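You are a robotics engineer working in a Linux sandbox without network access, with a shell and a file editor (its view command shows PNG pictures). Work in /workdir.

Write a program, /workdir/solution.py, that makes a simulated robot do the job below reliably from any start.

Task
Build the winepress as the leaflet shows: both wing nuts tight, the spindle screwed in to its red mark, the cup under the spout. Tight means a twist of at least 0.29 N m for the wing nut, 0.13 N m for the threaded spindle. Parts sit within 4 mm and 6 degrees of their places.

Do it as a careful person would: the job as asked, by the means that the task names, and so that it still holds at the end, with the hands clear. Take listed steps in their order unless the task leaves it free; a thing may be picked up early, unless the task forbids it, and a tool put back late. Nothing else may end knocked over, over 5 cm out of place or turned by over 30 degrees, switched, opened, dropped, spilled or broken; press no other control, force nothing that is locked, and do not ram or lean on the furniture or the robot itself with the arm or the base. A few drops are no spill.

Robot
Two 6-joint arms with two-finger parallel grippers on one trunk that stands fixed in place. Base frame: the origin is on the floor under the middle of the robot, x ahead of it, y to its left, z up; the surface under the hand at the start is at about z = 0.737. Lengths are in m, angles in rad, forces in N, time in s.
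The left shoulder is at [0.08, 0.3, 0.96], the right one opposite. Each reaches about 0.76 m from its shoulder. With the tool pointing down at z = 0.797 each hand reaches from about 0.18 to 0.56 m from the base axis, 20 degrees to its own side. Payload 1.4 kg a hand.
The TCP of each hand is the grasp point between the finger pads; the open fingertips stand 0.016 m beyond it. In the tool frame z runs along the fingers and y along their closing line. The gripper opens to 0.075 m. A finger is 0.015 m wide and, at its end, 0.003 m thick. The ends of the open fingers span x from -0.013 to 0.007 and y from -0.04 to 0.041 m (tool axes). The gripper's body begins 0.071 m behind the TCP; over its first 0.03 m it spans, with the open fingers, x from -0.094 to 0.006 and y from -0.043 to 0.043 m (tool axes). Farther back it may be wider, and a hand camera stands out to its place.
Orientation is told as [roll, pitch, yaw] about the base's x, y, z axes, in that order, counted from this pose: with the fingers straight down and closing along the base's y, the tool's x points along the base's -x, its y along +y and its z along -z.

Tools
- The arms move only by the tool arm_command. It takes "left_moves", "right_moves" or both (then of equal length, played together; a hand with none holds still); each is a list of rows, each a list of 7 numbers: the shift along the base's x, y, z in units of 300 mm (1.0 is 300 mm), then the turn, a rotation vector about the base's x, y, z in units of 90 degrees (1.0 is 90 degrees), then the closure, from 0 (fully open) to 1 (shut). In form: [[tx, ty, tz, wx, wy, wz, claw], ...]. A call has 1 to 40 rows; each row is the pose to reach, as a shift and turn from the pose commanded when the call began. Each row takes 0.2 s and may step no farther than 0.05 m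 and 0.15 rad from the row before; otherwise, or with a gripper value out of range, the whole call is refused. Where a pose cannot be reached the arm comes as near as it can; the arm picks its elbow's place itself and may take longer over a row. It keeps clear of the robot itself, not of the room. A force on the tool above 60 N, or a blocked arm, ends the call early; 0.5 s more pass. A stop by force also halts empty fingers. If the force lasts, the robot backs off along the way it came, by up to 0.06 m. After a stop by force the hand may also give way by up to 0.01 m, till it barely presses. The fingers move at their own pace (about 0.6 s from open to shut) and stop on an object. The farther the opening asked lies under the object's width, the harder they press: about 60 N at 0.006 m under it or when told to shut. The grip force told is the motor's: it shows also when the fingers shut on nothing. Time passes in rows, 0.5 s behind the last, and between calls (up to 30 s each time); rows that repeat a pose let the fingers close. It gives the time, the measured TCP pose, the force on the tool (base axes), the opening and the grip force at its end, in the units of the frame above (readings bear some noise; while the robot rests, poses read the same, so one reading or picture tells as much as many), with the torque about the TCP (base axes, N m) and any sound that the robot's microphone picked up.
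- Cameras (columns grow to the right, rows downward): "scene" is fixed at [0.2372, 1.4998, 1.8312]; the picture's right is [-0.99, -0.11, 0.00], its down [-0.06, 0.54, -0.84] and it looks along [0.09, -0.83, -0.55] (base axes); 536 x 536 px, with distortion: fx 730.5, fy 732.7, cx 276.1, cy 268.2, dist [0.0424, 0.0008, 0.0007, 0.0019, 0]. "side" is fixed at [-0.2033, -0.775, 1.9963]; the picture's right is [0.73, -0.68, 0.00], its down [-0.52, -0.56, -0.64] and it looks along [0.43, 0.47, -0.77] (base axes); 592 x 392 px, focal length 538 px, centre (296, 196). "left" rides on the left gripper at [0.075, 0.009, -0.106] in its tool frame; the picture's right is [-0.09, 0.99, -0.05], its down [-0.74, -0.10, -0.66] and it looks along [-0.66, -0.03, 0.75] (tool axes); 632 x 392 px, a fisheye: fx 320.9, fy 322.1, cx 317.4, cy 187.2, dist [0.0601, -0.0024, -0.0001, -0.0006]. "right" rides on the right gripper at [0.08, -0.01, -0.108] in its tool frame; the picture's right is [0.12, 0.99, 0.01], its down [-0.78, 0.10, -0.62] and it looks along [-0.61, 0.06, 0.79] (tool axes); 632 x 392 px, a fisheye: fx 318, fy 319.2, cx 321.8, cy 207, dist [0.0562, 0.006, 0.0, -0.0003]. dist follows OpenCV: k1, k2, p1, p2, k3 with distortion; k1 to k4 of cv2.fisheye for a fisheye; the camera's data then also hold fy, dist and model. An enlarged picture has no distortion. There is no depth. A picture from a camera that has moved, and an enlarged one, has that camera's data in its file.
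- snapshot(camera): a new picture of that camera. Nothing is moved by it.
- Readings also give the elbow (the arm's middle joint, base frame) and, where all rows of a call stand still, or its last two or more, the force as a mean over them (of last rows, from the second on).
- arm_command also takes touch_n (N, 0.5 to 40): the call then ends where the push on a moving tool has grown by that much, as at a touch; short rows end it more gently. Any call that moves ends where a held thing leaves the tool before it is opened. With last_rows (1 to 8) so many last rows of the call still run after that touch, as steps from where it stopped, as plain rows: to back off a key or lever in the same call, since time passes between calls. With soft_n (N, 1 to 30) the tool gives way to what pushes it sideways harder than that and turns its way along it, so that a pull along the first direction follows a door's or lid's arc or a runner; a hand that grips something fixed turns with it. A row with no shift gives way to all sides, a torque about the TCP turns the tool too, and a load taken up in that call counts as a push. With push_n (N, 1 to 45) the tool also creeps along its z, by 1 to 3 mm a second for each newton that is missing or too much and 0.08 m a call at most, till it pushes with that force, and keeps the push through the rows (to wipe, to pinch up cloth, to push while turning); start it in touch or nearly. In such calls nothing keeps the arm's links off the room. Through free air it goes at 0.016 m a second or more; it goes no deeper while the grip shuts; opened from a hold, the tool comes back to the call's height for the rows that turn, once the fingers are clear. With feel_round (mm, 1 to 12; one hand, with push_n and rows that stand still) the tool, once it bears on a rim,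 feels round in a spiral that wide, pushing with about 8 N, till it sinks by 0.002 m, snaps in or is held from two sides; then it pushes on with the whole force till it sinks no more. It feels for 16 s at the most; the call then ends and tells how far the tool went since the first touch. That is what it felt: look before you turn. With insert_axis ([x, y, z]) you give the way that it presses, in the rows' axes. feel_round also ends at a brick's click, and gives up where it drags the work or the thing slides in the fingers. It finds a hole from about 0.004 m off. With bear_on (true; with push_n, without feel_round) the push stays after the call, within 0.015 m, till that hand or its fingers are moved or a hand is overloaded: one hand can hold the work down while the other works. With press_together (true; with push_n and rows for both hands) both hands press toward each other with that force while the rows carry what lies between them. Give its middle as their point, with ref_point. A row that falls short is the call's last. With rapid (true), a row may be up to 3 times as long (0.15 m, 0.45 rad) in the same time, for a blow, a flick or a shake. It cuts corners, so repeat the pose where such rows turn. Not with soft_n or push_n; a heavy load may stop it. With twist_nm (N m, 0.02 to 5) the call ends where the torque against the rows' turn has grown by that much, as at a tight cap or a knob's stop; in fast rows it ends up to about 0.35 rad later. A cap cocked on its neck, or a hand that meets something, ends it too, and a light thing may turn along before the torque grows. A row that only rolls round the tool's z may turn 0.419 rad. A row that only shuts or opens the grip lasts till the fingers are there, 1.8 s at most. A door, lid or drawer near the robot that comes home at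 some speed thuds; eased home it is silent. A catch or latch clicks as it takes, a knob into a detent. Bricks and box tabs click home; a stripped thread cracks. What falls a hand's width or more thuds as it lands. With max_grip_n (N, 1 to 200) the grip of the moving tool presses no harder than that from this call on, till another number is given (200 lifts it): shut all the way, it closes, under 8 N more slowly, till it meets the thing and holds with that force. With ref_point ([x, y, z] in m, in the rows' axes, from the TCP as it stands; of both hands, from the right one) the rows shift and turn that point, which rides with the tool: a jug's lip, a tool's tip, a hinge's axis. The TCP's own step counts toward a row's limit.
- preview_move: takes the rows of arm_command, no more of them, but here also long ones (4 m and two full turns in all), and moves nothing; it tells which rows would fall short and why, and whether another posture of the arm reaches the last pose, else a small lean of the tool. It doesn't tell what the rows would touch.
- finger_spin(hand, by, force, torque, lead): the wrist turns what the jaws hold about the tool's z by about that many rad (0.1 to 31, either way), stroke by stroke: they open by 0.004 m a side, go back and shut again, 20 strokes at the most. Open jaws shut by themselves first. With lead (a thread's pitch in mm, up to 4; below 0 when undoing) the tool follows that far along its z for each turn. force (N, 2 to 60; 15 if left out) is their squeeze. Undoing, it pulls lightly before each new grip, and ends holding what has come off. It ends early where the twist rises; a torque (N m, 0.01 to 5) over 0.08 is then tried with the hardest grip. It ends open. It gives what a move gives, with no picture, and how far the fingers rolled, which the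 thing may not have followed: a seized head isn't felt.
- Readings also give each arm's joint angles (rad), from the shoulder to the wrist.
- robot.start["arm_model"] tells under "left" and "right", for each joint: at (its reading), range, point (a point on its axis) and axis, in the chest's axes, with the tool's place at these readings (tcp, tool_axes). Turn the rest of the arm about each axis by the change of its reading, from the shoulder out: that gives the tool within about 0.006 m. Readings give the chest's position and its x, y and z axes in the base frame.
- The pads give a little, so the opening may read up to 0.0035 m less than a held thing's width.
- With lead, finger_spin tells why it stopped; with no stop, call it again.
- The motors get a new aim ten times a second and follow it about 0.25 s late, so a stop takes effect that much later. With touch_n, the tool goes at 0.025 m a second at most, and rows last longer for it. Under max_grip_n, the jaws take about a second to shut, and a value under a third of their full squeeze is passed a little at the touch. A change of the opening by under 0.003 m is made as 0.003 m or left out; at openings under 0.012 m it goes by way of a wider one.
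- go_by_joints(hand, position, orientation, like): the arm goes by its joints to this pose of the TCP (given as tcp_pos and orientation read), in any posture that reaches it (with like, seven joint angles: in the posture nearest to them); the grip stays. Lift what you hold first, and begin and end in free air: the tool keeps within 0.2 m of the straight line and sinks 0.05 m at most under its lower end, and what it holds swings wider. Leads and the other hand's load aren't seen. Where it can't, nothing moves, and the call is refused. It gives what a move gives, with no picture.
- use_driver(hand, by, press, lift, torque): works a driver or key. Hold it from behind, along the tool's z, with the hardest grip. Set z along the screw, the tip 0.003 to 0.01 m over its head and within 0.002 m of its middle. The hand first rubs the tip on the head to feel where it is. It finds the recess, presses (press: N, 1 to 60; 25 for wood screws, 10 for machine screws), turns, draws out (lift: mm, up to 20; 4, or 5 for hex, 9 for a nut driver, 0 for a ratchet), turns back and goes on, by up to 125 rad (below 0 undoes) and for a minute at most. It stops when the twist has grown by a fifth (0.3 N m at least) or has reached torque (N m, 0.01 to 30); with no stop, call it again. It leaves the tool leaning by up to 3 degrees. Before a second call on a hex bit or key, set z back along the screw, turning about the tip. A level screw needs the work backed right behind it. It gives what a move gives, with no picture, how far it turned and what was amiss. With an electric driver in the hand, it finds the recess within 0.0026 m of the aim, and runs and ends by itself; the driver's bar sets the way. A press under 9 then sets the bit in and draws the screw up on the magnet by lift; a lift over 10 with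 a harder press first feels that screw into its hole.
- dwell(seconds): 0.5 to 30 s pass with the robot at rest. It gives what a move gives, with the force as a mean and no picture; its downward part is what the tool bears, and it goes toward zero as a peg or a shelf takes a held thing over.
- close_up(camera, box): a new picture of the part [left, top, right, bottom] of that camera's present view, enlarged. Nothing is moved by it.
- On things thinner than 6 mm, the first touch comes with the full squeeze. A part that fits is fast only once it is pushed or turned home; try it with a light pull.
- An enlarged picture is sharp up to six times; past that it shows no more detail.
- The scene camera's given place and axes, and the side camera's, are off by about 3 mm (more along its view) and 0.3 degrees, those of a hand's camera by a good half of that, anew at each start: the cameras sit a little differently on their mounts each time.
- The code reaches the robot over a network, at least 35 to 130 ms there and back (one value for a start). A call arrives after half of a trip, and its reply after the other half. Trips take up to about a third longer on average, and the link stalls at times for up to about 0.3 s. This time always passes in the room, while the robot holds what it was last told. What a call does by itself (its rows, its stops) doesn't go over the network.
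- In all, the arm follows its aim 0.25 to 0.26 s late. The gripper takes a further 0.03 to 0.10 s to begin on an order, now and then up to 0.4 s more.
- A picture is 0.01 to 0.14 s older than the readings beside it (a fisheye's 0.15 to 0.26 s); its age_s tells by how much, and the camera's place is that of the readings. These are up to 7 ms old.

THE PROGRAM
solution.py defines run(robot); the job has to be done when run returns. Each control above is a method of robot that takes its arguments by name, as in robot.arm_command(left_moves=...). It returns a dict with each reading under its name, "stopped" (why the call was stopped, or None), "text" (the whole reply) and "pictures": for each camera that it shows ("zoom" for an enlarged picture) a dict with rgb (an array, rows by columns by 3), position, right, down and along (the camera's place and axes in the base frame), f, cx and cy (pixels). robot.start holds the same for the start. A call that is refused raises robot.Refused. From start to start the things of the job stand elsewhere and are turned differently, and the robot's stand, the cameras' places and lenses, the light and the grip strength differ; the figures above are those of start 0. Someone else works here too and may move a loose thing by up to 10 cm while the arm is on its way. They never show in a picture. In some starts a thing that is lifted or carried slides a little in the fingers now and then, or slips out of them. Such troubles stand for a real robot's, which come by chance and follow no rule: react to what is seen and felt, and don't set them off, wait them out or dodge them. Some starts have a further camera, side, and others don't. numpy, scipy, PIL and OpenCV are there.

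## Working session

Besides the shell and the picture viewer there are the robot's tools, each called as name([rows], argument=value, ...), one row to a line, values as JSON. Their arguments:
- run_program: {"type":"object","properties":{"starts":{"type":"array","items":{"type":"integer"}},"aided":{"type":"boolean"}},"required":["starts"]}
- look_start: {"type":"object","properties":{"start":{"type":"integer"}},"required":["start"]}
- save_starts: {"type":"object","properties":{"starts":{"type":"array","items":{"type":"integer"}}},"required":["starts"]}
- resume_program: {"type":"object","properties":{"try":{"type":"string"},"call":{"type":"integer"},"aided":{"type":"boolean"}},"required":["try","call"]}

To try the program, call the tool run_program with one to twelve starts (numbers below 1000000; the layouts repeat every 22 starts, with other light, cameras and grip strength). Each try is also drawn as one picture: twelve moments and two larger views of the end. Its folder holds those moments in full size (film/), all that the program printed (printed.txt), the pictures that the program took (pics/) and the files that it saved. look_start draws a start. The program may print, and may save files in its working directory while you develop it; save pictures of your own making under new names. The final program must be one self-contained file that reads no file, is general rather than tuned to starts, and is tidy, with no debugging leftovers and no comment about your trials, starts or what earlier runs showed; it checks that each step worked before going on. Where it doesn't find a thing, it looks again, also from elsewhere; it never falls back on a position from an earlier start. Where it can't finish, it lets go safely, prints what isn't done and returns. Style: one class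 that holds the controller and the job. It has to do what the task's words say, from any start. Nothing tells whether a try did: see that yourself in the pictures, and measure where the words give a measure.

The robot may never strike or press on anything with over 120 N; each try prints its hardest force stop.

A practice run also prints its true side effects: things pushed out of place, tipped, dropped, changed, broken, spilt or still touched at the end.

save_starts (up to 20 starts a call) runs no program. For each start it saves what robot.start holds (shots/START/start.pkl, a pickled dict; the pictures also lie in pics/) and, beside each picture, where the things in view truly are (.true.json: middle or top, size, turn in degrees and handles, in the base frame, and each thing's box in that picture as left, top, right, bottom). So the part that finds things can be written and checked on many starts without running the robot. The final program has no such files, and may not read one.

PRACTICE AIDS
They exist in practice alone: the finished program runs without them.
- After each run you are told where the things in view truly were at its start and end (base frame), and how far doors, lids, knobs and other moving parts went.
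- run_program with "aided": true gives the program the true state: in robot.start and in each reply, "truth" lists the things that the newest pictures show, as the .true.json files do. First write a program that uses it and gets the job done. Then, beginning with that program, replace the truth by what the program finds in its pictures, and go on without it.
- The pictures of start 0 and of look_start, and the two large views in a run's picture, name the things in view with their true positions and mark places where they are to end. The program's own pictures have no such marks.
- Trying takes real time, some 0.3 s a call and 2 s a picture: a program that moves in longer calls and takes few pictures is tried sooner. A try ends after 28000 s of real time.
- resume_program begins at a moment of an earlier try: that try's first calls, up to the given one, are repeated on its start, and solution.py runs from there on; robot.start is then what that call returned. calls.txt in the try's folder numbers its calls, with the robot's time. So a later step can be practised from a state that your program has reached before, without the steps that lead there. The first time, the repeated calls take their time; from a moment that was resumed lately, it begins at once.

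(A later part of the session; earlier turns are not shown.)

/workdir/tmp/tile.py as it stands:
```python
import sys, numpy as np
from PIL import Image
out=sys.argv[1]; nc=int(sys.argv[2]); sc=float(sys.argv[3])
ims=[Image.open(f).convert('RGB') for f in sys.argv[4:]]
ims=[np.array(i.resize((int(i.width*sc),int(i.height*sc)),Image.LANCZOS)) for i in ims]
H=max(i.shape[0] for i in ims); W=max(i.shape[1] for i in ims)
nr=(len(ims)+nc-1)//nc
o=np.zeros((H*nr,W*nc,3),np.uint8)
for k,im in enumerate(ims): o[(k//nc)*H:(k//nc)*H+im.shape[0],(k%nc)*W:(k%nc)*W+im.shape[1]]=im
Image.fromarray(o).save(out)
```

```bash
cd /workdir && cat dev/xs.py dev/x5.py dev/x7.py dev/p1.py dev/aids.py dev/build.py
```

```text
def foot_step(b):
    P=b.press; foot=b.named('foot ring')[0]
    arm,grip,part,sym,goal=b.plan([foot],P.frame((0,0,TRAY_TOP),PI/2),0.16)
    b.pick(arm,grip,part,sym)
    top=shifted(goal,0.165*UP)
    b.watch(arm,P.point([(0,POST_Y,STUD_TOP),(0,-POST_Y,STUD_TOP),(0,0,60)]),b.hand_for(arm,top))
    b.travel(arm,b.hand_for(arm,top))
    b.look([b.shoot(arm),b.shoot(b.other(arm),top[:3,3],0.13)],{foot:b.in_hand(arm,0.5)},[P])
    for h in (0.165,0.11,0.025):
        g=shifted(goal,h*UP); b.settle(arm,b.hand_for(arm,g),2*MM,1)
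    b.look([b.shoot(arm),b.shoot(b.other(arm),g[:3,3],0.13)],{foot:b.in_hand(arm,0.3)},[P])
    b.settle(arm,b.hand_for(arm,g),0.7*MM)
    b.slide(arm,b.hand_for(arm,shifted(goal,-0.006*UP)),0.005)
    b.release(arm)
    b.look([b.shoot(arm),b.shoot(b.other(arm),g[:3,3],0.13)],{foot:spread(2,2)},[P]); print('err',tw(offset(goal,foot.pose)))
    mark(b,'foot')
def slots_of(b):
    foot=b.named('foot ring')[0]; L=[pose(f[:3,3]*b.scale,f[:3,:3]) for f in map(slot_frame,range(10))]
    return foot,sorted(L,key=lambda f:-(foot.pose@f)[0,3])
def stave_above(b,slot):
    P=b.press; foot=b.named('foot ring')[0]
    plan=b.plan([s for s in b.named('stave') if s.parent is not None and s.parent.name=='rack'],foot.pose@slot,0.02)
    if not plan: print('no plan'); return None,None,None
    arm,grip,part,sym,goal=plan; print(arm.name,grip.at,grip.azimuth,grip.tilt); slot=inv(foot.pose)@goal
    mouth=lambda h: foot.pose@slot@pose((14*b.scale+h*MM)*UP)
    b.pick(arm,grip,part,sym)
    b.watch(arm,np.array([mouth(0)[:3,3],mouth(25)[:3,3]]),goal@grip.tool(b.scale))
    b.travel(arm,b.hand_for(arm,mouth(12)))
    def see(loose,reach):
        b.look([b.shoot(arm,mouth(25)[:3,3],0.065),b.shoot(b.other(arm),mouth(20)[:3,3],0.07)],{part:b.in_hand(arm,loose),foot:level_spread(foot,0.5,0.3,0.05)},[P],reach)
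    see(0.5,0.006)
    return arm,mouth,see
def seek(b,arm,seat,entry,radius,push=0.005,wig=0.0015,tries=8):
    part=arm.held; E=lambda: tw(offset(seat.pose,part.pose))
    base=b.hand_for(arm,shifted(seat.pose,(entry-push)*UP))
    b.slide(arm,base,0.0015); print('down',E(),arm.force)
    for k in range(tries):
        e=part.at-seat.at
        if e[2]<entry-0.003: return True
        if k%3==2:
            b.inspect(arm,part.middle,radius,{part:b.in_hand(arm,.4)}); e=part.at-seat.at; print('seen',E())
        base=shifted(base,-0.6*e*[1,1,0]-0.0005*UP)
        b.play(arm,[arm.solve(shifted(base,wig*np.array([math.cos(a),math.sin(a),0]))) for a in np.arange(0,2*PI+.1,PI/3)]+[arm.solve(base)])
        print('wig',k,E(),arm.force,arm.lag/MM)
    return False
def about(axis_at,T,angle):
    return pose(axis_at)@turn(z=angle)@pose(-axis_at)@T
def yaw_range(b,arm,T,centre,ignore,opening):
    out=[]
    for way in (1,-1):
        a=0
        while abs(a)<PI and b.strain(arm,[about(centre,T,a+way*4*DEG)],opening,ignore)<2.5: a+=way*4*DEG
        print('limit',round(a/DEG),why(b,arm,about(centre,T,a+way*4*DEG),opening,ignore),arm.solve(about(centre,T,a)))
        out.append(a)
    return out
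def run(robot):
    global QUIET
    b=begin(robot,('020',143)); QUIET=True; P=b.press; s=b.scale
    arm=b.arms[1]; part=arm.held; seat=b.seat
    def tq(): return (np.array(b.robot.last[arm.name+'_ft_torque'])+np.cross(arm.hand.at-seat.at,arm.force))[2]
    def see(yaw=10):
        o=b.inspect(arm,seat.at+0.004*UP,0.045,{part:spread([.1,.1,1],[.2,.2,yaw])},0.006); print('seen',tw(offset(seat.pose,part.pose)),round(matched(o,part),2))
    e=offset(seat.pose,part.pose); part.parent=P; part.local=seat.local@pose(e[2]*UP)@turn(z=e[5]); arm.held=None; resync(b,424); part.local=part.local@pose(-0.007*UP)
    b.open(arm,0.056); az=heading(seat.at-arm.base); lo,hi=az-45*DEG,az+58*DEG
    def tool(a,hub): return tool_pose(part.at+s*(9 if hub else 16)*UP,a,70*DEG)@pose(-0.011*UP)
    now=heading(arm.hand.pose[:3,2])
    for k in range(8):
        w=heading(part.pose[:3,0]); n=math.floor((hi-w)/(PI/2)); a0=w+n*PI/2; hub=n%2==0
        b.play(arm,[arm.solve(tool(a,hub)) for a in np.linspace(now,a0,int(abs(now-a0)/0.12)+2)]); arm.trim(0.5)
        see(); mark(b,'s')
        b.settle(arm,tool(a0,hub),2*MM,2); b.open(arm,(16 if hub else 41.6)*s-0.012); t0=tq(); h0=heading(arm.hand.pose[:3,2])
        A=np.linspace(a0,lo,int(abs(a0-lo)/0.14)+2); T=[]; F=[]; stop=False
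        for x0,x1 in zip(A,A[1:]):
            b.play(arm,[arm.solve(shifted(tool(a,hub),-0.001*UP)) for a in np.linspace(x0,x1,4)[1:]])
            T.append(f'{tq()*100:.0f}/{rotvec(arm.forward(arm.aim)@inv(arm.read))[2]/DEG:.1f}'); F.append(norm(arm.force))
            if tq()>0.3 or tq()<-0.3: stop=True; break
        now=heading(arm.hand.pose[:3,2]); print(k,b.robot.n,'hub' if hub else 'tip',round(arm.opening/MM,1),f'turn {(now-h0)/DEG:.0f} tq {t0*100:.0f}',*T,f'F {max(F):.0f}')
        part.local=part.local@turn(z=now-h0)@pose((now-h0)/2/PI*0.00125*UP)
        if stop: see(); mark(b,'stop'); return
        b.open(arm,0.056)
def run(robot):
    global QUIET
    b=begin(robot,('030',493)); QUIET=True; P=b.press; s=b.scale
    arm=b.arms[1]; seat=b.seat; part=arm.held
    def tq(): return (np.array(b.robot.last[arm.name+'_ft_torque'])+np.cross(arm.hand.at-seat.at,arm.force))[2]
    def see():
        o=b.inspect(arm,part.middle,0.07,{part:b.in_hand(arm,.4) if arm.held else spread([.3,.3,1.5],[.3,.3,10])},0.005); print('seen',tw(offset(seat.pose,part.pose)),round(matched(o,part),2),arm.force,arm.lag/MM)
    if not seek(b,arm,seat,0,0.07): return
    b.slide(arm,b.hand_for(arm,shifted(seat.pose,-0.011*UP)),0.002); see()
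    az=heading(seat.at-arm.base); lo,hi=az-45*DEG,az+50*DEG; now=heading(arm.hand.pose[:3,2]); T=shifted(arm.hand.pose,-0.003*UP); print((now-az)/DEG)
    for a0,a1 in ((0,hi-now),(hi-now,lo-now)):
        b.play(arm,[arm.solve(about(part.at,T,a)) for a in np.linspace(a0,a1,int(abs(a1-a0)/0.08)+2)]); see()
    T=arm.hand.pose; b.slide(arm,shifted(T,0.007*UP),0.002); see(); b.slide(arm,T,0.002); mark(b,'engaged')
    part.attach(P); arm.held=None
    def tool(a): return tool_pose(part.point((0,0,55)),a,75*DEG)@pose(-0.009*UP)
    for k in range(40):
        b.open(arm,0.024); now=heading(arm.hand.pose[:3,2])
        if k==0: b.slide(arm,tool(now),0.005)
        b.play(arm,[arm.solve(tool(a)) for a in np.linspace(now,hi,int(abs(now-hi)/0.12)+2)]); arm.trim(0.5)
        if k%4==0: see()
        b.settle(arm,tool(hi),2*MM,2); b.open(arm,0); t0=tq(); h0=heading(arm.hand.pose[:3,2])
        A=np.linspace(hi,lo,3 if k<6 else 6); T=[]; F=[]; stop=False
        for x0,x1 in zip(A,A[1:]):
            b.play(arm,[arm.solve(shifted(tool(a),-0.001*UP)) for a in np.linspace(x0,x1,int((x0-x1)/0.1)+2)[1:]])
            T.append(f'{tq()*100:.0f}'); F.append(norm(arm.force))
            if abs(tq())>0.17: stop=True; break
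        now=heading(arm.hand.pose[:3,2]); print(k,b.robot.n,round(arm.opening/MM,1),f'{(now-h0)/DEG:.0f} tq {t0*100:.0f}',*T,f'F {max(F):.0f}')
        part.local=part.local@turn(z=now-h0)@pose((now-h0)/2/PI*0.002*UP)
        if stop: see(); mark(b,'stop'); return
exec(open('/workdir/dev/lib.py').read())
def world(i):
    b=restore(f'/workdir/state/survey{i}.pkl'); s=b.scale
    rack=b.named('full rack')[0]; rack.name='rack'; rack.shape=SHAPES['rack']; b.things+=[Body('stave',SHAPES['stave'],rack.frame(p),scale=s) for p in RACK_PLACES]
    return b
def main(i):
    b=world(i); P=b.press; s=b.scale; t=time.time(); out=[]
    def do(name,frames):
        parts=[p for p in b.named(name) if p.parent is not P]; ends=b.ways_to_hold(parts[0],frames,True); plan=b.plan(parts,ends); txt=''
        if not ends: txt='NOEND'
        elif plan[0]>3:
            p=parts[0]; via=b.stopover(p,ends)
            if via[0]<99 and via[0]<plan[0]+1: p.local=via[5]; txt=f'{via[1].name[0]}{via[2].tilt}>'; plan=b.plan([p],ends)
            elif plan[0]>99: txt='NOSPOT' if b.ways_to_hold(p,[p.pose]) else f'NOPICK{p.middle[:2]}'
        p=parts[0]
        if plan[0]<99: p=plan[3]; g=plan[2]; txt+=f"{plan[1].name[0]}{g.tilt}{'^%d'%g.above if g.above else ''}:{plan[0]:.1f}"
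        p.local=frames[0]; p.attach(P); out.append((name[:3]+' ')*(name!='stave')+txt); return p
    foot=do('foot ring',[P.frame((0,0,TRAY_TOP),PI/2)])
    for f in sorted([foot.pose@pose(f[:3,3]*s,f[:3,:3]) for f in map(slot_frame,range(10))],key=lambda f:-f[0,3]): do('stave',[f])
    do('top ring',[P.frame((0,0,TRAY_TOP+70))]); do('plate',[P.frame((0,0,TRAY_TOP))]); do('beam',[P.frame((0,0,SHOULDER),PI/2)])
    for y in (1,-1): do('wing nut',[P.frame((0,y*POST_Y,STUD_TOP-6),k*PI/12) for k in range(12)])
    do('spindle',[P.frame((0,0,SHOULDER+14),k*PI/12) for k in range(12)]); do('cup',[P.frame((CUP_X,0,BOARD_TOP))])
    print(i,' '.join(out),f'{time.time()-t:.0f}s',flush=True)
if 'p1' in sys.argv[0]:
    for i in map(int,sys.argv[1:]): main(i)
import pickle, json, time, sys, os, glob as _g
from PIL import Image
np.set_printoptions(precision=2,suppress=True,linewidth=170)
def draw(view,outlines,sc=1):
    im=cv2.resize(view.picture['rgb'],None,fx=sc,fy=sc,interpolation=cv2.INTER_CUBIC)
    for o in outlines:
        if o.view is not view or not len(o): continue
        uv=(view.project(o.body.point(o.local))+0.5)*sc-0.5
        for k,u in enumerate(uv):
            c=(255,255,0) if o.match is None else ((0,255,255) if o.match[k]>0.4 else (255,0,255))
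            if np.abs(u).max()<9000: cv2.circle(im,(int(u[0]*16),int(u[1]*16)),6,c,-1,cv2.LINE_AA,4)
    return im
def tile(ims,nc,f='/workdir/tmp/m1.png'):
    H=max(i.shape[0] for i in ims); W=max(i.shape[1] for i in ims); nr=(len(ims)+nc-1)//nc
    o=np.zeros((H*nr,W*nc,3),np.uint8)
    for k,im in enumerate(ims): o[(k//nc)*H:(k//nc)*H+im.shape[0],(k%nc)*W:(k%nc)*W+im.shape[1]]=im
    Image.fromarray(o).save(f)
def truth(i):
    seen={}
    for f in _g.glob(f'/workdir/shots/{i}/pics/*.true.json'):
        for t in json.load(open(f))['things']: seen[(t['name'],tuple(t['centre']))]=t
    return list(seen.values())
def tw(t): return np.r_[t[:3]/MM,t[3:]/DEG].round(1)
Builder.note=lambda s,*a,**k: print(*a,flush=True,**k)
class Fake:
    def __init__(s,start): s.start=start
def survey_of(i):
    log=pickle.load(open(sorted(_g.glob(f'/workdir/runs/00[89]_start{i}/survey.pkl'))[-1],'rb'))
    b=Builder(Fake(log['start'])); A={a.name:a for a in b.arms}
    return b,[(A[n],View(p,Body('h',gripper_shape(4),read),A[n].mount)) for n,read,p in log['shots']],log
def true_scale(i):
    t={x['name']:x for x in truth(i)}
    return t['cross beam']['size'][0]/0.216, t['slotted foot ring']['foot_top_z'][0]
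NAMES={'slotted foot ring':'foot ring','beech stave':'stave','grooved top ring':'top ring','pressing plate':'plate','cross beam':'beam','juice cup':'cup','wing nut':'wing nut'}
def true_world(i):
    sc,z=true_scale(i); out=[]
    for t in truth(i):
        n=NAMES[t['name']]
        if n!='wing nut': out.append(Body(n,SHAPES[n],pose((*t['centre'][:2],z+(n=='stave')*0.006*sc))@turn(z=t['yaw']*DEG),scale=sc*MM))
    return out
import io
class _P(pickle.Pickler):
    def persistent_id(s,o):
        if isinstance(o,Shape):
            return next((('S',n) for n,x in SHAPES.items() if x is o),None)
        if isinstance(o,type) and o.__name__ in('Body','Arm','Shape','Solid','View','Grasp','Outline','Plan'): return ('C',o.__name__)
class _U(pickle.Unpickler):
    def persistent_load(s,k): return SHAPES[k[1]] if k[0]=='S' else globals()[k[1]]
def dumps(o): f=io.BytesIO(); _P(f).dump(o); return f.getvalue()
def loads(d): return _U(io.BytesIO(d)).load()
def dump(b): return dumps({k:v for k,v in b.__dict__.items() if k!='robot'})
def restore(f,robot=None,cls=None):
    cls=cls or Builder; b=cls.__new__(cls); b.__dict__.update(loads(pickle.load(open(f,'rb')))); b.robot=robot
    for a in b.arms:
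        if a.aim.ndim==2:
            a.aim=a.inverse(a.aim); a.lead=np.zeros(6); a.droop=np.array([0,-6,22,-21,0,0])*1e-3; a.command=a.forward(a.aim-a.droop)
    return b
def why(b,arm,T,opening,ignore=()):
    q=arm.solve(T); B=arm.balls(q,opening); w=np.clip(0.15*norm(B[:,:3]-T[:3,3],axis=1),0.004,0.02); g=b.gaps(B,ignore); k=np.argmin(g/w)
    body=min([x for x in b.scene+[b.trunk] if x not in ignore],key=lambda x:x.distance(B[k:k+1,:3])[0])
    return f"slack {arm.slack(q):.2f} gap {g[k]*1e3:.1f}/{w[k]*1e3:.0f} ball {(carry(inv(T),B[k,:3])*1e3).round()} {body.name}"
class _P(pickle.Pickler):
    def persistent_id(s,o):
        if isinstance(o,Shape): return next((('S',n) for n,x in SHAPES.items() if x is o),None)
        if isinstance(o,type) and o.__name__ in('Body','Arm','Shape','Solid','View','Grip','Outline'): return ('C',o.__name__)
class Counting:
    """dev proxy: counts calls"""
    def __init__(s,robot,n=0): s.r=robot; s.n=n; s.start=robot.start; s.Refused=robot.Refused; s.last=robot.start
    def __getattr__(s,k):
        f=getattr(s.r,k)
        def g(**a):
            s.n+=1; r=f(**a)
            if 'clock' in r: s.last=r
            odd=[l.replace('; the commanded pose is now the measured one','; =m') for l in r['text'].split('\n') if l and not l.startswith(('clock','left_','right_','chest','left joints','right joints'))]
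            if odd and k not in('snapshot','close_up'): print(f'  [{s.n}',*odd,end=']\n')
            return r
        return g
def mark(b,label):
    pickle.dump(dump(b),open(f'cp_{b.robot.n}.pkl','wb')); print(f'## {label}: call {b.robot.n} t={b.robot.last.get("clock")}',flush=True)
def begin(robot,cp=None):
    if not cp: return Builder(Counting(robot))
    run,n=cp; return restore(_g.glob(f'/workdir/runs/{run}*/cp_{n}.pkl')[0],Counting(robot,n))
_look=Builder.look
QUIET=False
def _look2(s,views,doubts,marks=(),reach=0.005):
    h0=[a.hand.pose for a in s.arms]; p0=[p.local for p in doubts]
    o=_look(s,views,doubts,marks,reach); n=getattr(s.robot,'n',0)
    if not QUIET: print(f'  look{n}',*[f'{a.name[0]}{tw(offset(h,a.hand.pose))}' for a,h in zip(s.arms,h0) if any(v.carrier is a.hand for v in views)][:1],*[f'{p.name[:4]} {matched(o,p):.2f}{tw(offset(q,p.local))}' for p,q in zip(doubts,p0)],*[f'{p.name[:4]} {matched(o,p):.2f}' for p in marks])
    tile([draw(v,o) for v in views],len(views),f'look{n}.jpg')
    return o
Builder.look=_look2
def tw(t): return '['+' '.join(f'{x:.1f}' for x in t[:3]/MM)+'|'+' '.join(f'{x:.1f}' for x in t[3:]/DEG)+']'
def pic(run,n):
    f=_g.glob(f'/workdir/runs/{run}*/pics/{n:03d}_*.png')[0]; p=json.load(open(f[:-3]+'json')); p['rgb']=np.array(Image.open(f).convert('RGB')); return p
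def cp(run,n): return restore(_g.glob(f'/workdir/runs/{run}*/cp_{n}.pkl')[0])
def plot(series,W=1250,H=130,lim=None,label=''):
    im=np.full((H,W,3),255,np.uint8); lo,hi=lim or (min(np.min(s) for s in series),max(np.max(s) for s in series))
    Y=lambda y:(H-4-(np.asarray(y)-lo)/(hi-lo+1e-9)*(H-8)); cv2.line(im,(0,int(Y(0))),(W,int(Y(0))),(200,200,200)); im[-1]=0
    for s,c in zip(series,((0,0,0),(255,0,0),(0,150,0),(0,0,255),(200,150,0))):
        P=np.c_[np.linspace(3,W-3,len(s)),Y(s)]; cv2.polylines(im,[(P*16).astype(np.int32)],False,c,1,cv2.LINE_AA,4)
    cv2.putText(im,f'{label} {lo:.1f}..{hi:.1f}',(2,10),0,0.35,(0,0,0)); return im
def resync(b,n):
    b.robot.n=n
    for a in b.arms:
        a.update(b.robot.start); a.aim=a.joints; a.command=a.forward(a.aim+a.lead-a.droop)
"""build.py [experiment.py] [NAME=VALUE ...] -> /workdir/solution.py"""
import sys
exec(open('/workdir/dev/lib.py').read().split('_p=')[0])
text=source()
for a in sys.argv[1:]:
    if a==sys.argv[1]: text+='\n'+open('/workdir/dev/aids.py').read()
    text+='\n'+(a if '=' in a else open(a).read())+'\n'
compile(text,'solution.py','exec'); open('/workdir/solution.py','w').write(text); print(len(text.splitlines()),'lines')
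```

```bash
cd /workdir && cat src/10_geometry.py
```

```text
# ---------------------------------------------------------------- poses

def rot(vector):
    """Rotation matrix of a rotation vector."""
    return cv2.Rodrigues(np.asarray(vector, float))[0]


def rotvec(matrix):
    """Rotation vector of a rotation matrix."""
    skew = np.array([matrix[2, 1] - matrix[1, 2], matrix[0, 2] - matrix[2, 0], matrix[1, 0] - matrix[0, 1]]) / 2
    sine, cosine = norm(skew), (matrix[0, 0] + matrix[1, 1] + matrix[2, 2] - 1) / 2
    if cosine < -0.99:
        return Rotation.from_matrix(matrix[:3, :3]).as_rotvec()
    return skew * (math.atan2(sine, cosine) / sine if sine > 1e-12 else 1.0)


def pose(at=(0, 0, 0), axes=None):
    """4x4 pose from a place and a rotation matrix."""
    result = np.eye(4)
    result[:3, 3] = at
    if axes is not None:
        result[:3, :3] = axes
    return result


def turn(x=0.0, y=0.0, z=0.0):
    """Pose that only turns, by a rotation vector."""
    return pose(axes=rot([x, y, z]))


def inv(frame):
    return pose(-frame[:3, :3].T @ frame[:3, 3], frame[:3, :3].T)


def carry(frame, points):
    """Points given in a frame, expressed in the frame's parent."""
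    return np.asarray(points) @ frame[:3, :3].T + frame[:3, 3]


def shifted(frame, by):
    return pose(frame[:3, 3] + by, frame[:3, :3])


def nudged(frame, twist):
    """The frame after a small shift and turn along its own axes."""
    return frame @ pose(twist[:3], rot(twist[3:]))


def offset(frame, other):
    """The shift and turn, in the frame's own axes, that lead to the other frame."""
    step = inv(frame) @ other
    return np.r_[step[:3, 3], rotvec(step)]


def between(first, last, part):
    return nudged(first, part * offset(first, last))


def line(first, last, step):
    """Poses from just after the first up to the last, at most a step (m) or a matching turn apart."""
    twist = offset(first, last)
    count = int(max(norm(twist[:3]) / step, norm(twist[3:]) / min(0.145, 8 * step))) + 1
    return [nudged(first, twist * (k + 1) / count) for k in range(count)]


def unit(vector):
    return vector / (norm(vector, axis=-1, keepdims=True) + 1e-12)


def wrap(angle, period=2 * PI):
    return (angle + period / 2) % period - period / 2


def heading(vector):
    return math.atan2(vector[1], vector[0])


# ---------------------------------------------------------------- shapes (in millimetres)

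class Solid:
    """A convex piece of a shape, or a hole in it: bounding planes and sampled sharp edges."""

    def __init__(self, colour, foot, head, z0, z1, frame=None, radii=None, rims=(True, True)):
        self.colour, self.radii, self.span = colour, radii, (z0, z1)
        self.frame = np.eye(4) if frame is None else frame
        low, high = np.c_[foot, np.full(len(foot), z0)], np.c_[head, np.full(len(head), z1)]
        sides = unit(np.cross(np.roll(low, -1, 0) - low, high - low))
        self.normals = np.r_[sides, [-UP, UP]] @ self.frame[:3, :3].T
        self.levels = np.sum(self.normals * carry(self.frame, np.r_[low, low[:1], high[:1]]), 1)
        self.corners = carry(self.frame, np.r_[low, high])
        edges = [np.zeros((0, 6))]
        for ring, sharp in zip((low, high), rims):
            if sharp and radii:
                edges.append(self.circle(norm(ring[0, :2]), ring[0, 2]))
            elif sharp:
                edges += map(self.line, ring, np.roll(ring, -1, 0))
        if not radii:
            edges += map(self.line, low, high)
        self.edges = self.placed(np.vstack(edges))

    @staticmethod
    def line(first, last):
        length = norm(last - first)
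        count = int(1.73 * length ** 0.6) + 1
        parts = (np.arange(count)[:, None] + 0.5) / count
        return np.c_[first + parts * (last - first), np.tile(unit(last - first), (count, 1))]

    @staticmethod
    def circle(radius, z):
        angle = np.linspace(0, 2 * PI, int(9.7 * radius ** 0.6), endpoint=False)
        cos, sin, zero = np.cos(angle), np.sin(angle), 0 * angle
        return np.c_[radius * cos, radius * sin, zero + z, -sin, cos, zero]

    def placed(self, edges):
        return np.c_[carry(self.frame, edges[:, :3]), edges[:, 3:] @ self.frame[:3, :3].T]

    def contour(self, eye):
        """Points and directions of the two lines at which a round side turns away from the eye."""
        eye = carry(inv(self.frame), eye)
        (r0, r1), (z0, z1) = self.radii, self.span
        cosine = (r0 + (r1 - r0) * (eye[2] - z0) / (z1 - z0)) / (norm(eye[:2]) + 1e-9)
        if abs(cosine) > 0.95 or z1 - z0 < 2:
            return np.zeros((0, 6))
        lines = []
        for angle in heading(eye) + np.array([1, -1]) * math.acos(cosine):
            out = np.array([math.cos(angle), math.sin(angle), 0])
            lines.append(self.line(r0 * out + z0 * UP, r1 * out + z1 * UP))
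        return self.placed(np.vstack(lines))


def rectangle(x, y):
    """Corners of a rectangle; x and y are each a half width or a pair of bounds."""
    (x0, x1), (y0, y1) = [(-side, side) if np.isscalar(side) else sorted(side) for side in (x, y)]
    return [(x0, y0), (x1, y0), (x1, y1), (x0, y1)]


def box(colour, x, y, z, frame=None, **more):
    return Solid(colour, rectangle(x, y), rectangle(x, y), *z, frame, **more)


def rod(colour, radius, z, frame=None, **more):
    """A cylinder, or with two radii a cone, along z."""
    radii = (radius, radius) if np.isscalar(radius) else radius
    angle = np.linspace(0, 2 * PI, 12 if radii[0] < 15 else 36, endpoint=False)
    circle = np.c_[np.cos(angle), np.sin(angle)]
    return Solid(colour, radii[0] * circle, radii[1] * circle, *z, frame, radii, **more)


class Shape:
    """A union of convex solids, less holes."""

    def __init__(self, solids, holes=()):
        self.solids, self.holes = list(solids), list(holes)
        pieces = self.solids + self.holes
        self.normals = np.vstack([piece.normals for piece in pieces]).astype(np.float32)
        self.levels = np.concatenate([piece.levels for piece in pieces]).astype(np.float32)
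        self.firsts = np.cumsum([0] + [len(piece.levels) for piece in pieces[:-1]])
        self.outward = np.concatenate([np.full(len(piece.levels), 1 if piece in self.solids else -1, np.float32)
                                       for piece in pieces])
        self.colours = np.array([PAINT[solid.colour] for solid in self.solids])
        self.edges = np.vstack([piece.edges for piece in pieces])
        self.corners = np.vstack([solid.corners for solid in self.solids])
        skin = np.vstack([np.linspace(*np.split(solid.corners, 2), 7).reshape(-1, 3) for solid in self.solids]
                         + [solid.edges[:, :3] for solid in self.solids])
        self.skin = skin[np.unique(np.round(skin / 12), axis=0, return_index=True)[1]]
        self.low, self.high = self.corners.min(0), self.corners.max(0)
        self.middle = (self.low + self.high) / 2
        self.radius = norm(self.corners - self.middle, axis=1).max()

    def cast(self, eye, rays, shrink):
        """For each ray: how far it goes to the surface, the colour there and which face it meets."""
        room = self.levels - shrink * self.outward - self.normals @ eye.astype(np.float32)
        rate = rays.astype(np.float32) @ self.normals.T
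        rate[rate == 0] = 1e-9
        reach = room / rate
        fronts = np.where(rate < 0, reach, -np.inf)
        enter = np.maximum.reduceat(fronts, self.firsts, 1)
        leave = np.minimum.reduceat(np.where(rate > 0, reach, np.inf), self.firsts, 1)
        count = len(self.solids)
        hit = enter[:, :count]
        for hole in range(count, len(self.firsts)):
            hit = np.where((enter[:, [hole]] <= hit + 0.02) & (hit < leave[:, [hole]]), leave[:, [hole]], hit)
        hit = np.where((hit < leave[:, :count] - 0.02) & (hit > 0), hit, np.inf)
        depth = hit.min(1)
        face = np.abs(reach - np.minimum(depth, 1e9)[:, None]).argmin(1)
        return depth, self.colours[hit.argmin(1)], self.normals[face] * self.outward[face, None]

    def distance(self, points):
        """A lower bound of each point's distance from the shape; negative inside."""
        beyond = points.astype(np.float32) @ self.normals.T - self.levels
        beyond[:, (self.outward < 0) & (np.abs(self.normals[:, 2]) > 0.99)] = -np.inf  # holes count as open at both ends
        outside = np.maximum.reduceat(beyond, self.firsts, 1)
        nearest = outside[:, :len(self.solids)].min(1)
        return np.maximum(nearest, -outside[:, len(self.solids):].min(1)) if self.holes else nearest


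class Body:
    """Something with a pose, given in the frame of its parent if it has one."""

    def __init__(self, name, shape=None, local=None, parent=None, scale=MM):
        self.name, self.shape, self.parent, self.scale = name, shape, parent, scale
        self.local = np.eye(4) if local is None else local

    @property
    def pose(self):
        return self.local if self.parent is None else self.parent.pose @ self.local

    @property
    def at(self):
        return self.pose[:3, 3]

    @property
    def middle(self):
        return self.point(self.shape.middle)

    @property
    def radius(self):
        return self.shape.radius * self.scale

    def point(self, millimetres):
        return carry(self.pose, np.asarray(millimetres) * self.scale)

    def frame(self, millimetres, yaw=0.0):
        return self.pose @ pose(np.asarray(millimetres) * self.scale) @ turn(z=yaw)

    def attach(self, parent):
        """Changes the parent and keeps the place."""
        self.local = self.pose if parent is None else inv(parent.pose) @ self.pose
        self.parent = parent

    def skin(self, frame):
        """Points all over the body, if it stood at the frame."""
        return carry(frame, self.shape.skin * self.scale)

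    def distance(self, points, within=0.06):
        """How far points are from the body; beyond the given distance only from the box around it."""
        local = carry(inv(self.pose), points) / self.scale
        result = np.maximum(self.shape.low - local, local - self.shape.high).max(1)
        near = result * self.scale < within
        if near.any():
            result[near] = self.shape.distance(local[near])
        return result * self.scale


def cast(bodies, eye, rays, shrink=0.0):
    """What rays from the eye meet first: depth, index of the colour and surface normal."""
    depth, colour, normal = np.full(len(rays), np.inf), np.zeros(len(rays), int), np.zeros((len(rays), 3))
    for body in bodies:
        aimed = np.flatnonzero(norm(np.cross(rays, body.middle - eye), axis=1) < body.radius)
        if len(aimed):
            frame = body.pose
            far, paint, facing = body.shape.cast(carry(inv(frame), eye) / body.scale,
                                                 rays[aimed] @ frame[:3, :3], shrink)
            first = far * body.scale < depth[aimed]
            depth[aimed[first]], colour[aimed[first]] = far[first] * body.scale, paint[first]
            normal[aimed[first]] = facing[first] @ frame[:3, :3].T
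    return depth, colour, normal
```

```bash
cd /workdir && cat src/30_vision.py
```

```text
# ---------------------------------------------------------------- pictures

def tone(rgb):
    """Log colour as (red against green, yellow against blue, brightness): light only shifts it."""
    logs = np.log(np.asarray(rgb, np.float32) + 10)
    return logs @ np.array([[1, 0.4, 0.12], [-1, 0.4, 0.12], [0, -0.8, 0.12]], np.float32)


TONES = np.array([tone(rgb) if rgb else np.full(3, np.nan) for rgb in COLOURS.values()])


class View:
    """One picture, with its lens and the body that carries the camera."""

    def __init__(self, picture, carrier, mount):
        self.picture, self.carrier, self.mount = picture, carrier, mount
        self.rgb = cv2.GaussianBlur(picture["rgb"].astype(np.float32), (0, 0), 0.7)
        self.tones = tone(cv2.GaussianBlur(self.rgb, (0, 0), 1.0))
        self.size = np.array(self.rgb.shape[1::-1])
        self.focal = np.array([picture["f"], picture.get("fy", picture["f"])])
        self.centre = np.array([picture["cx"], picture["cy"]]) - 0.5

    @property
    def pose(self):
        return self.carrier.pose @ self.mount

    @property
    def eye(self):
        return self.pose[:3, 3]

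    def sees(self, scene):
        return scene + [self.carrier] * (self.carrier.shape is not None and self.carrier not in scene)

    def lens(self, local):
        """Pixels of points given in the camera's axes."""
        model, k = self.picture.get("model"), self.picture.get("dist")
        if model == "fisheye":
            side = np.hypot(local[..., :1], local[..., 1:2]) + 1e-12
            angle = np.minimum(np.arctan2(side, local[..., 2:]), 1.6)
            square = angle * angle
            flat = local[..., :2] * (angle / side * (1 + square * (k[0] + square * (k[1] + square * (k[2] + square * k[3])))))
        else:
            flat = local[..., :2] / np.maximum(local[..., 2:], 1e-4)
            if model == "radial":
                square = np.sum(flat ** 2, -1, keepdims=True)
                skew = np.array([k[3], k[2]])
                flat = flat * (np.polyval([k[4], k[1], k[0], 1], square) + 2 * (flat @ skew)[..., None]) + skew * square
        return flat * self.focal + self.centre

    def project(self, points):
        return self.lens(carry(inv(self.pose), points))

    def rays(self, pixels):
        """Unit directions in the room of the given pixels."""
        flat = (pixels - self.centre) / self.focal
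        for _ in range(8):
            side = norm(flat, axis=-1, keepdims=True) + 1e-12
            fisheye = self.picture.get("model") == "fisheye"
            local = np.concatenate([flat, side / np.tan(side) if fisheye else np.ones_like(side)], -1)
            flat = flat + 0.9 * (pixels - self.lens(local)) / self.focal
        return unit(local) @ self.pose[:3, :3].T

    def inside(self, pixels, margin=2):
        return np.all((pixels > margin) & (pixels < self.size - 1 - margin), -1)

    def sample(self, pixels, image=None):
        grid = np.clip(pixels, -5, 5000).astype(np.float32)
        return cv2.remap(self.rgb if image is None else image, grid, None, cv2.INTER_LINEAR,
                         borderMode=cv2.BORDER_REPLICATE)


class Outline:
    """The edges of a body that a view should show, and the change of colour due across each."""

    def __init__(self, view, body, scene, most=500):
        self.view, self.body = view, body
        eye, shape = view.eye, body.shape
        local_eye = carry(inv(body.pose), eye) / body.scale
        edges = np.vstack([shape.edges] + [s.contour(local_eye) for s in shape.solids if s.radii])
        points, along = body.point(edges[:, :3]), edges[:, 3:] @ body.pose[:3, :3].T
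        rays, far = unit(points - eye), norm(points - eye, axis=1)
        across = np.cross(rays, along)
        keep = np.flatnonzero(view.inside(view.project(points)) & (norm(across, axis=1) > 0.25))
        keep = keep[cast(scene, eye, rays[keep], 0.25)[0] > far[keep] - 0.1 * MM]
        if len(keep) > most:
            keep = keep[np.linspace(0, len(keep) - 1, most).astype(int)]
        points, across, far = points[keep], unit(across[keep]), far[keep]
        aside = across * np.maximum(0.7 * MM, 1.2 * far / view.focal[0])[:, None]
        (far0, paint0, face0), (far1, paint1, face1) = [cast(scene, eye, unit(points + way * aside - eye))
                                                        for way in (-1, 1)]
        jump = np.abs(np.minimum(far0, 9) - np.minimum(far1, 9)) > 12 * norm(aside, axis=1)
        real = (paint0 != paint1) | (np.sum(face0 * face1, 1) < 0.7) | jump
        self.local, self.across = edges[keep[real], :3], across[real]
        self.change = (TONES[paint1] - TONES[paint0])[real]
        self.plain = (paint0 == paint1)[real]
        mirror = ((paint0 == PAINT["steel"]) | (paint1 == PAINT["steel"]))[real]
        self.known = norm(np.nan_to_num(self.change), axis=1) > np.where(mirror, 0.7, 0.3)
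        self.change[~self.known] = 0
        self.pixels = view.project(points[real])
        direction = unit(view.project(points[real] + 1e-4 * along[keep[real]]) - self.pixels)
        self.normal = direction[:, ::-1] * [1, -1]
        gain = np.sum(self.normal * (view.project(points[real] + 1e-4 * self.across) - self.pixels), 1) / 1e-4
        self.normal *= np.sign(gain)[:, None]
        self.gain = np.abs(gain)  # pixels to the metre
        self.found = self.worth = self.match = None

    def __len__(self):
        return len(self.local)

    def likeness(self, change):
        """How well measured changes of tone (points by samples by 3) agree with the expected ones: 0 to 1."""
        due = self.change[:, None, :]
        part = np.sum(change * due, -1) / (np.sum(due * due, -1) + 1e-6)
        size = np.sum(change * change, -1)
        aligned = part ** 2 * np.sum(due * due, -1) / (size + 1e-6)
        coloured = np.clip(1.6 * part, 0, 1) * aligned
        some = size / (size + 0.07 ** 2)
        grey = np.where(self.plain[:, None], np.exp(-(change[..., 0] / 0.4) ** 2), 1)
        return np.where(self.known[:, None], np.maximum(coloured, 0.04 * some), 0.45 * some * grey)

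    def search(self, reach):
        """Finds the likeliest edges within the reach (m) on both sides of each point."""
        half = int(np.clip(reach * np.median(self.gain), 3, 70)) + 3
        steps = np.arange(-half, half + 1)
        line = self.pixels[:, None] + steps[:, None] * self.normal[:, None]
        along = self.normal[:, None, ::-1] * [1, -1]
        rgb = sum(self.view.sample(line + way * along) for way in (-2, 0, 2)) / 3
        slope = norm(rgb[:, 2:] - rgb[:, :-2], axis=-1)
        before, here, after = slope[:, :-2], slope[:, 1:-1], slope[:, 2:]
        tones = tone(rgb)
        worth = self.likeness(tones[:, 4:] - tones[:, :-4])
        worth *= (here > before) & (here >= after) & (here > 4) & self.view.inside(line[:, 2:-2])
        place = steps[2:-2] + 0.5 * (after - before) / np.maximum(2 * here - before - after, 1e-3)
        best = np.argsort(-worth, 1)[:, :6]
        self.found, self.worth = np.take_along_axis(place, best, 1), np.take_along_axis(worth, best, 1)

    def misfit(self, blur):
        """For each point: where it is, how its misfit changes as it moves, the misfit (px) and its weight."""
        points = self.body.point(self.local)
        probes = self.view.project(points[:, None] + 1e-5 * np.r_[np.zeros((1, 3)), np.eye(3)])
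        sideways = np.sum((probes - self.pixels[:, None]) * self.normal[:, None], -1)
        slope = (sideways[:, 1:] - sideways[:, :1]) / 1e-5
        gaps = self.found - sideways[:, :1]
        spread = np.hypot(0.8, blur * self.gain)
        votes = self.worth * np.exp(-0.5 * np.minimum((gaps / spread[:, None]) ** 2, 60))
        total = votes.sum(1)
        self.match = total / (total + 0.15)
        miss = np.sum(votes * gaps, 1) / (total + 1e-9)
        return points, slope, miss, self.match / spread ** 2 / (1 + len(self) / 100)


def spread(shift, tilt, frame=np.eye(4)):
    """Covariance of a body's pose from its uncertainties along (mm) and about (degrees) the axes of a frame in it."""
    axes = block_diag(*[frame[:3, :3]] * 2)
    axes[:3, 3:] = np.cross(frame[:3, 3], frame[:3, :3].T).T
    return axes @ np.diag(np.r_[np.ones(3) * shift * MM, np.ones(3) * tilt * DEG] ** 2) @ axes.T


def level_spread(body, shift, yaw, loose=0.2):
    """Covariance, in its own axes, of a body that can slide and turn on a level surface."""
    return spread([shift, shift, loose], [loose, loose, yaw], inv(body.pose) @ pose(body.middle))


def equations(outlines, free, blur):
    """Normal equations of the edge misfits in the poses of the free bodies; the last unknown is the size."""
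    matrix, vector = np.zeros((6 * len(free) + 1,) * 2), np.zeros(6 * len(free) + 1)
    for outline in outlines:
        points, slope, miss, weight = outline.misfit(blur)
        rows = np.zeros((len(points), len(vector)))
        for link, sign in ((outline.body, 1), (outline.view.carrier, -1)):
            while link is not None:
                if link in free:
                    frame, first = link.pose, 6 * free.index(link)
                    rows[:, first:first + 3] += sign * slope @ frame[:3, :3]
                    rows[:, first + 3:first + 6] += sign * np.cross(points - frame[:3, 3], slope) @ frame[:3, :3]
                link = link.parent
        rows[:, -1] = np.sum(slope * (points - outline.body.at), 1)
        matrix += rows.T @ (rows * weight[:, None])
        vector += rows.T @ (miss * weight)
    return matrix, vector


def fit(pairs, free, doubts, scene, reach, first=None, lean=0.0, resize=0.0, sized=()):
    """Moves the free bodies until the edges of each (view, body) pair meet the picture.

    They are held to their first poses, plus the lean, by the covariances in doubts. The sized ones may grow or shrink together.
    Returns the final outlines and the covariance of all unknowns."""
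    first = first or [body.local for body in free]
    stiffness = np.linalg.inv(block_diag(*doubts, resize ** 2) + 1e-14 * np.eye(6 * len(free) + 1))
    grown, matrix, outlines = 0.0, 0 * stiffness, []
    rounds = max(2, math.ceil(math.log(reach / MM) / math.log(2.5)) + 1)
    for wide in np.geomspace(reach, MM, rounds):
        outlines = [Outline(view, body, view.sees(scene + [body] * (body not in scene))) for view, body in pairs]
        outlines = [outline for outline in outlines if len(outline) > 5]
        for outline in outlines:
            outline.search(1.3 * wide)
        for blur in wide * np.array([0.6, 0.5, 0.4, 0.3, 0.3, 0.3]):
            matrix, vector = equations(outlines, free, blur)
            strayed = np.concatenate([offset(start, body.local) for start, body in zip(first, free)] + [[grown]])
            step = np.linalg.solve(matrix + stiffness, vector - stiffness @ (strayed - lean))
            for k, body in enumerate(free):
                body.local = nudged(body.local, step[6 * k:6 * k + 6])
            for body in sized:
                body.scale *= 1 + step[-1]
            grown += step[-1]
    return outlines, np.linalg.inv(matrix + stiffness)


def matched(outlines, body=None):
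    """The share of the edges, of one body or of all, that the pictures bear out."""
    matches = [outline.match for outline in outlines if body in (None, outline.body)]
    return float(np.concatenate(matches).mean()) if matches else 0.0


def moments(tones, weight=1.0):
    """Tones with their squares and a one, all weighted."""
    square = np.einsum("...k,...k", tones, tones)[..., None]
    return (np.concatenate([tones, square, np.ones_like(square)], -1) * weight).astype(np.float32)


def agreement(seen, due):
    """How alike each seen pattern of tones (as moments) is to the one due, apart from the light: up to 1."""
    sums = moments(due).T @ seen
    means = sums / (sums[:, 4:, 4:] + 1e-6)
    seen_mean, due_mean = means[:, 4, :3], means[:, :3, 4]
    both = np.trace(means[:, :3, :3], axis1=1, axis2=2) - np.sum(seen_mean * due_mean, 1)
    seen_size, due_size = means[:, 4, 3] - np.sum(seen_mean ** 2, 1), means[:, 3, 4] - np.sum(due_mean ** 2, 1)
    return both / np.sqrt(np.abs(due_size * (seen_size + 0.06 * due_size)) + 1e-7)


def patches(view, bodies, scene, count=400):
    """Points on and about the bodies with the tone that each should show."""
    rng = np.random.default_rng(0)
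    points = np.vstack([body.point(body.shape.edges[rng.integers(len(body.shape.edges), size=count), :3])
                        + rng.normal(0, 0.002 + 0.08 * body.radius, (count, 3)) for body in bodies])
    rays = unit(rng.permutation(points[view.inside(view.project(points))])[:count] - view.eye)
    depth, paint, _ = cast(view.sees(scene), view.eye, rays)
    plain = (paint != PAINT["unknown"]) & (paint != PAINT["dark"])
    return view.eye + rays[plain] * depth[plain, None], TONES[paint[plain]]


def align(views, bodies, mover, doubt, scene, rounds=7):
    """Moves one body, within its covariance, to where the pictures' colours fit the bodies best; tells how well."""
    samples = [(view, *patches(view, bodies, scene)) for view in views]
    samples = [(view, carry(inv(mover.pose), points), due) for view, points, due in samples if len(points) > 40]
    if not samples:
        return 0.0
    rng, mean, stiffness = np.random.default_rng(0), np.zeros(6), np.linalg.inv(doubt)
    for _ in range(rounds):
        twists = rng.multivariate_normal(mean, doubt, 200)
        turns, scores = Rotation.from_rotvec(twists[:, 3:]).as_matrix(), []
        for view, local, due in samples:
            if mover is view.carrier:
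                moved = (local - twists[:, None, :3]) @ turns
            else:
                moved = local @ turns.transpose(0, 2, 1) + twists[:, None, :3]
            pixels = view.lens(carry(inv(view.pose) @ mover.pose, moved).astype(np.float32))
            scores.append(agreement(moments(view.sample(pixels, view.tones)), due))
        score = np.average(scores, 0, [len(due) for _, _, due in samples])
        best = twists[np.argsort(0.001 * np.sum(twists @ stiffness * twists, 1) - score)[:16]]
        mean, doubt = best.mean(0), np.cov(best.T) + 0.15 * doubt
    mover.local = nudged(mover.local, mean)
    return float(score.max())


class Chart:
    """The tones that several views show in the cells of a grid, at the table's height and in layers above it."""

    CELL, LAYER, CORNER, COUNTS = 0.004, 0.01, np.array([0.0, -1.0]), (280, 500)

    def __init__(self, views, level, hidden):
        cells = np.stack(np.mgrid[:9, :self.COUNTS[0], :self.COUNTS[1]], -1).reshape(-1, self.COUNTS[1], 3)
        points = np.dstack([cells[..., 1:] * self.CELL + self.CORNER, cells[..., 0] * self.LAYER + level])
        tones, total = 0, 0
        for view in views:
            coarse = np.stack(np.mgrid[2:view.size[1]:4, 2:view.size[0]:4][::-1], -1)
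            clear = np.isinf(cast(view.sees(hidden), view.eye, view.rays(coarse.reshape(-1, 2)))[0])
            clear = cv2.erode(clear.reshape(coarse.shape[:2]).astype(np.float32), np.ones((3, 3)))
            clear = cv2.resize(clear, tuple(view.size)) * (view.rgb.max(-1) > 6)
            clear *= np.clip(-cv2.blur(np.minimum(view.tones[..., 0], 0), (45, 45)) / 0.2, 0.3, 1) ** 2  # less in glare
            pixels = view.project(points)
            weight = view.sample(pixels, clear) * view.inside(pixels) * (0.5 / norm(points - view.eye, axis=-1)) ** 4
            seen = view.sample(pixels, view.tones)
            ground = seen[80:190, 120:360][weight[80:190, 120:360] > 0]
            if len(ground) > 300:
                green = np.median(ground[ground[:, 0] <= np.percentile(ground[:, 0], 60)], 0)
                tones, total = tones + (seen - green) * weight[..., None], total + weight
        shape = (9, *self.COUNTS, -1)
        self.tones, self.known = (tones / (total[..., None] + 1e-6)).reshape(shape), np.minimum(total / 0.03, 1).reshape(shape)
        self.places = points[:self.COUNTS[0]]
        self.green = (norm(self.tones[0], axis=-1) < 0.15) & (self.known[0, ..., 0] > 0.1)
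        self.open = np.ones(self.COUNTS, bool)  # the cells that are still to be searched

    def top(self):
        """Places on the green table top."""
        mask = cv2.morphologyEx(self.green.astype(np.uint8), cv2.MORPH_OPEN, np.ones((9, 9), np.uint8))
        _, labels, stats, middles = cv2.connectedComponentsWithStats(mask)
        large = (stats[:, cv2.CC_STAT_AREA] > 600) & (np.abs(middles[:, 0] * self.CELL + self.CORNER[1]) < 0.7)
        return self.places[large[labels] & (mask > 0)]

    def erase(self, cells):
        self.open &= ~cells
        self.known[:, cells] = 0

    def under(self, body, margin):
        """The cells that a body covers."""
        cells = norm(self.places - body.middle, axis=-1) < body.radius + margin
        cells[cells] = body.distance(self.places[cells] + 0.006 * UP, margin) < margin
        return cells

    def guesses(self, name, tipped, scale, count):
        """The likeliest (score, pose) pairs of a part that lies in the open cells."""
        part = Body(name, SHAPES[name], lying(name, tipped, scale), scale=scale)
        rng, skin = np.random.default_rng(0), part.skin(part.pose)
        points = rng.choice(skin[skin[:, 2] < 0.085], 150) + rng.normal(0, 0.005 + 0.08 * part.radius, (150, 3))
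        depth, paint, _ = cast([part], 5 * UP, unit(points - 5 * UP))
        low = depth > 4.905
        points, paint = points[low], paint[low]
        layers = np.round(np.clip((5 - depth[low]) / self.LAYER, 0, 8)).astype(int)
        due = TONES[np.where(paint > 0, paint, PAINT["green"])]
        # Beside the part, the table shows in at least one of the layers up to the part's height.
        greenest = norm(self.tones[:layers.max() + 1], axis=-1).argmin(0)[None, ..., None]
        seen = moments(self.tones, self.known)
        seen = np.r_[seen, np.take_along_axis(seen, greenest, 0)].reshape(-1, 5)
        layers[paint == 0] = 9
        stride = 1 + int(part.radius / 0.065)
        busy = cv2.blur(self.known[0, ..., 0] * ~self.green, (int(1.5 * part.radius / self.CELL),) * 2) > 0.03
        cells = np.argwhere((self.open & busy)[::stride, ::stride]) * stride
        period = PERIOD.get(name, PI)
        yaws = np.arange(0, period + 1e-6, np.clip(0.012 / part.radius, 0.12, 0.5)) - period / 2
        scores, strides = np.zeros((len(yaws), len(cells))), np.array([self.COUNTS[1], 1])
        for row, yaw in enumerate(yaws):
            steps = np.round(carry(turn(z=yaw), points)[:, :2] / self.CELL).astype(int) @ strides
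            pattern = seen.take((cells @ strides)[:, None] + steps + layers * self.green.size, 0, mode="clip")
            on, beside = [(points_of / points_of.sum()).astype(np.float32) @ pattern for points_of in (paint > 0, paint == 0)]
            scores[row] = (agreement(pattern, due) * (on[:, 4] * beside[:, 4]) ** 0.3
                           - 0.5 * norm(beside[:, :2], axis=1) / (beside[:, 4] + 1e-3))
        found = []
        while len(found) < count and scores.size and scores.max() > 0.1:
            row, best = np.unravel_index(scores.argmax(), scores.shape)
            found.append((scores.max(), pose(self.places[tuple(cells[best])]) @ turn(z=yaws[row]) @ part.local))
            near = norm(cells - cells[best], axis=1) * self.CELL < 0.01 + 0.4 * part.radius
            scores[np.ix_(np.abs(wrap(yaws - yaws[row], period + 1e-6)) <= period / 8, near)] = 0
        return found
```

```bash
cd /workdir && cat dev/lib.py tmp/both.sh dev/x3.py | head -50; ls runs | tail -5; ls runs/032*; ls state | head -30; python3 tmp/tile.py tmp/m1.png 3 0.8 shots/13/pics/000_scene.png shots/1/pics/000_scene.png shots/4/pics/000_scene.png
```

```text
import glob as _g, pickle, json, time, sys, os
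def source():
    out=''
    for f in sorted(_g.glob('/workdir/src/[0-9]*.py')):
        t=open(f).read().rstrip('\n')+'\n'
        out+=('' if not out else '\n' if t.startswith('    ') else '\n\n')+t
    return out
_p=f'/workdir/tmp/all_{os.getpid()%8}.py'; open(_p,'w').write(source()); exec(compile(source(),_p,'exec'))
exec(compile(open('/workdir/dev/aids.py').read(),'/workdir/dev/aids.py','exec'))
export OMP_NUM_THREADS=1 OPENBLAS_NUM_THREADS=1
cd /workdir; (python3 $1 $2 > tmp/o1.txt 2>&1 & python3 $1 $3 > tmp/o2.txt 2>&1; wait); cat tmp/o1.txt tmp/o2.txt | sed 's/  */ /g; s/\. / /g'
def run(robot):
    global QUIET
    b=begin(robot,('018',93)); QUIET=True; P=b.press; s=b.scale
    arm=b.arms[1]; part=arm.held
    goal=min([P.frame((0,0,SHOULDER),y) for y in (PI/2,-PI/2)],key=lambda g:norm(offset(g,part.pose)[3:]))
    seat=Body('seat',None,inv(P.pose)@goal,P); E=lambda: tw(offset(seat.pose,part.pose))
    if not seek(b,arm,seat,0.0233,0.12): return
    b.slide(arm,b.hand_for(arm,shifted(goal,-0.005*UP)),0.003); print(E(),arm.force)
    b.inspect(arm,part.at,0.12,{part:b.in_hand(arm,.4)}); print(E())
    b.release(arm); part.attach(P); b.inspect(arm,part.at,0.12,{part:spread(2,1)}); print(E()); mark(b,'beam')
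    arm,grip,part,frame,goal=b.plan(b.named('wing nut'),[P.frame((0,-POST_Y,STUD_TOP),k*PI/8) for k in range(8)],0.015); print(arm.name,grip.azimuth,grip.tilt)
    b.pick(arm,grip,part,frame); b.seat=seat=Body('seat',None,inv(P.pose)@goal,P)
    b.watch(arm,np.array([goal[:3,3],goal[:3,3]+.015*UP]),b.hand_for(arm,goal))
    b.travel(arm,b.hand_for(arm,shifted(goal,0.015*UP))); b.line_up(arm,seat,0.002,0.045,0.7*MM); mark(b,'nut above')
028_start13
029_start13
030_start13
031_start13
032_start13
calls.txt
film
film.png
look521.jpg
pics
printed.txt
solution.py
survey0.pkl
survey1.pkl
survey10.pkl
survey11.pkl
survey12.pkl
survey13.pkl
survey2.pkl
survey3.pkl
survey4.pkl
survey5.pkl
survey6.pkl
survey7.pkl
survey8.pkl
survey9.pkl
```

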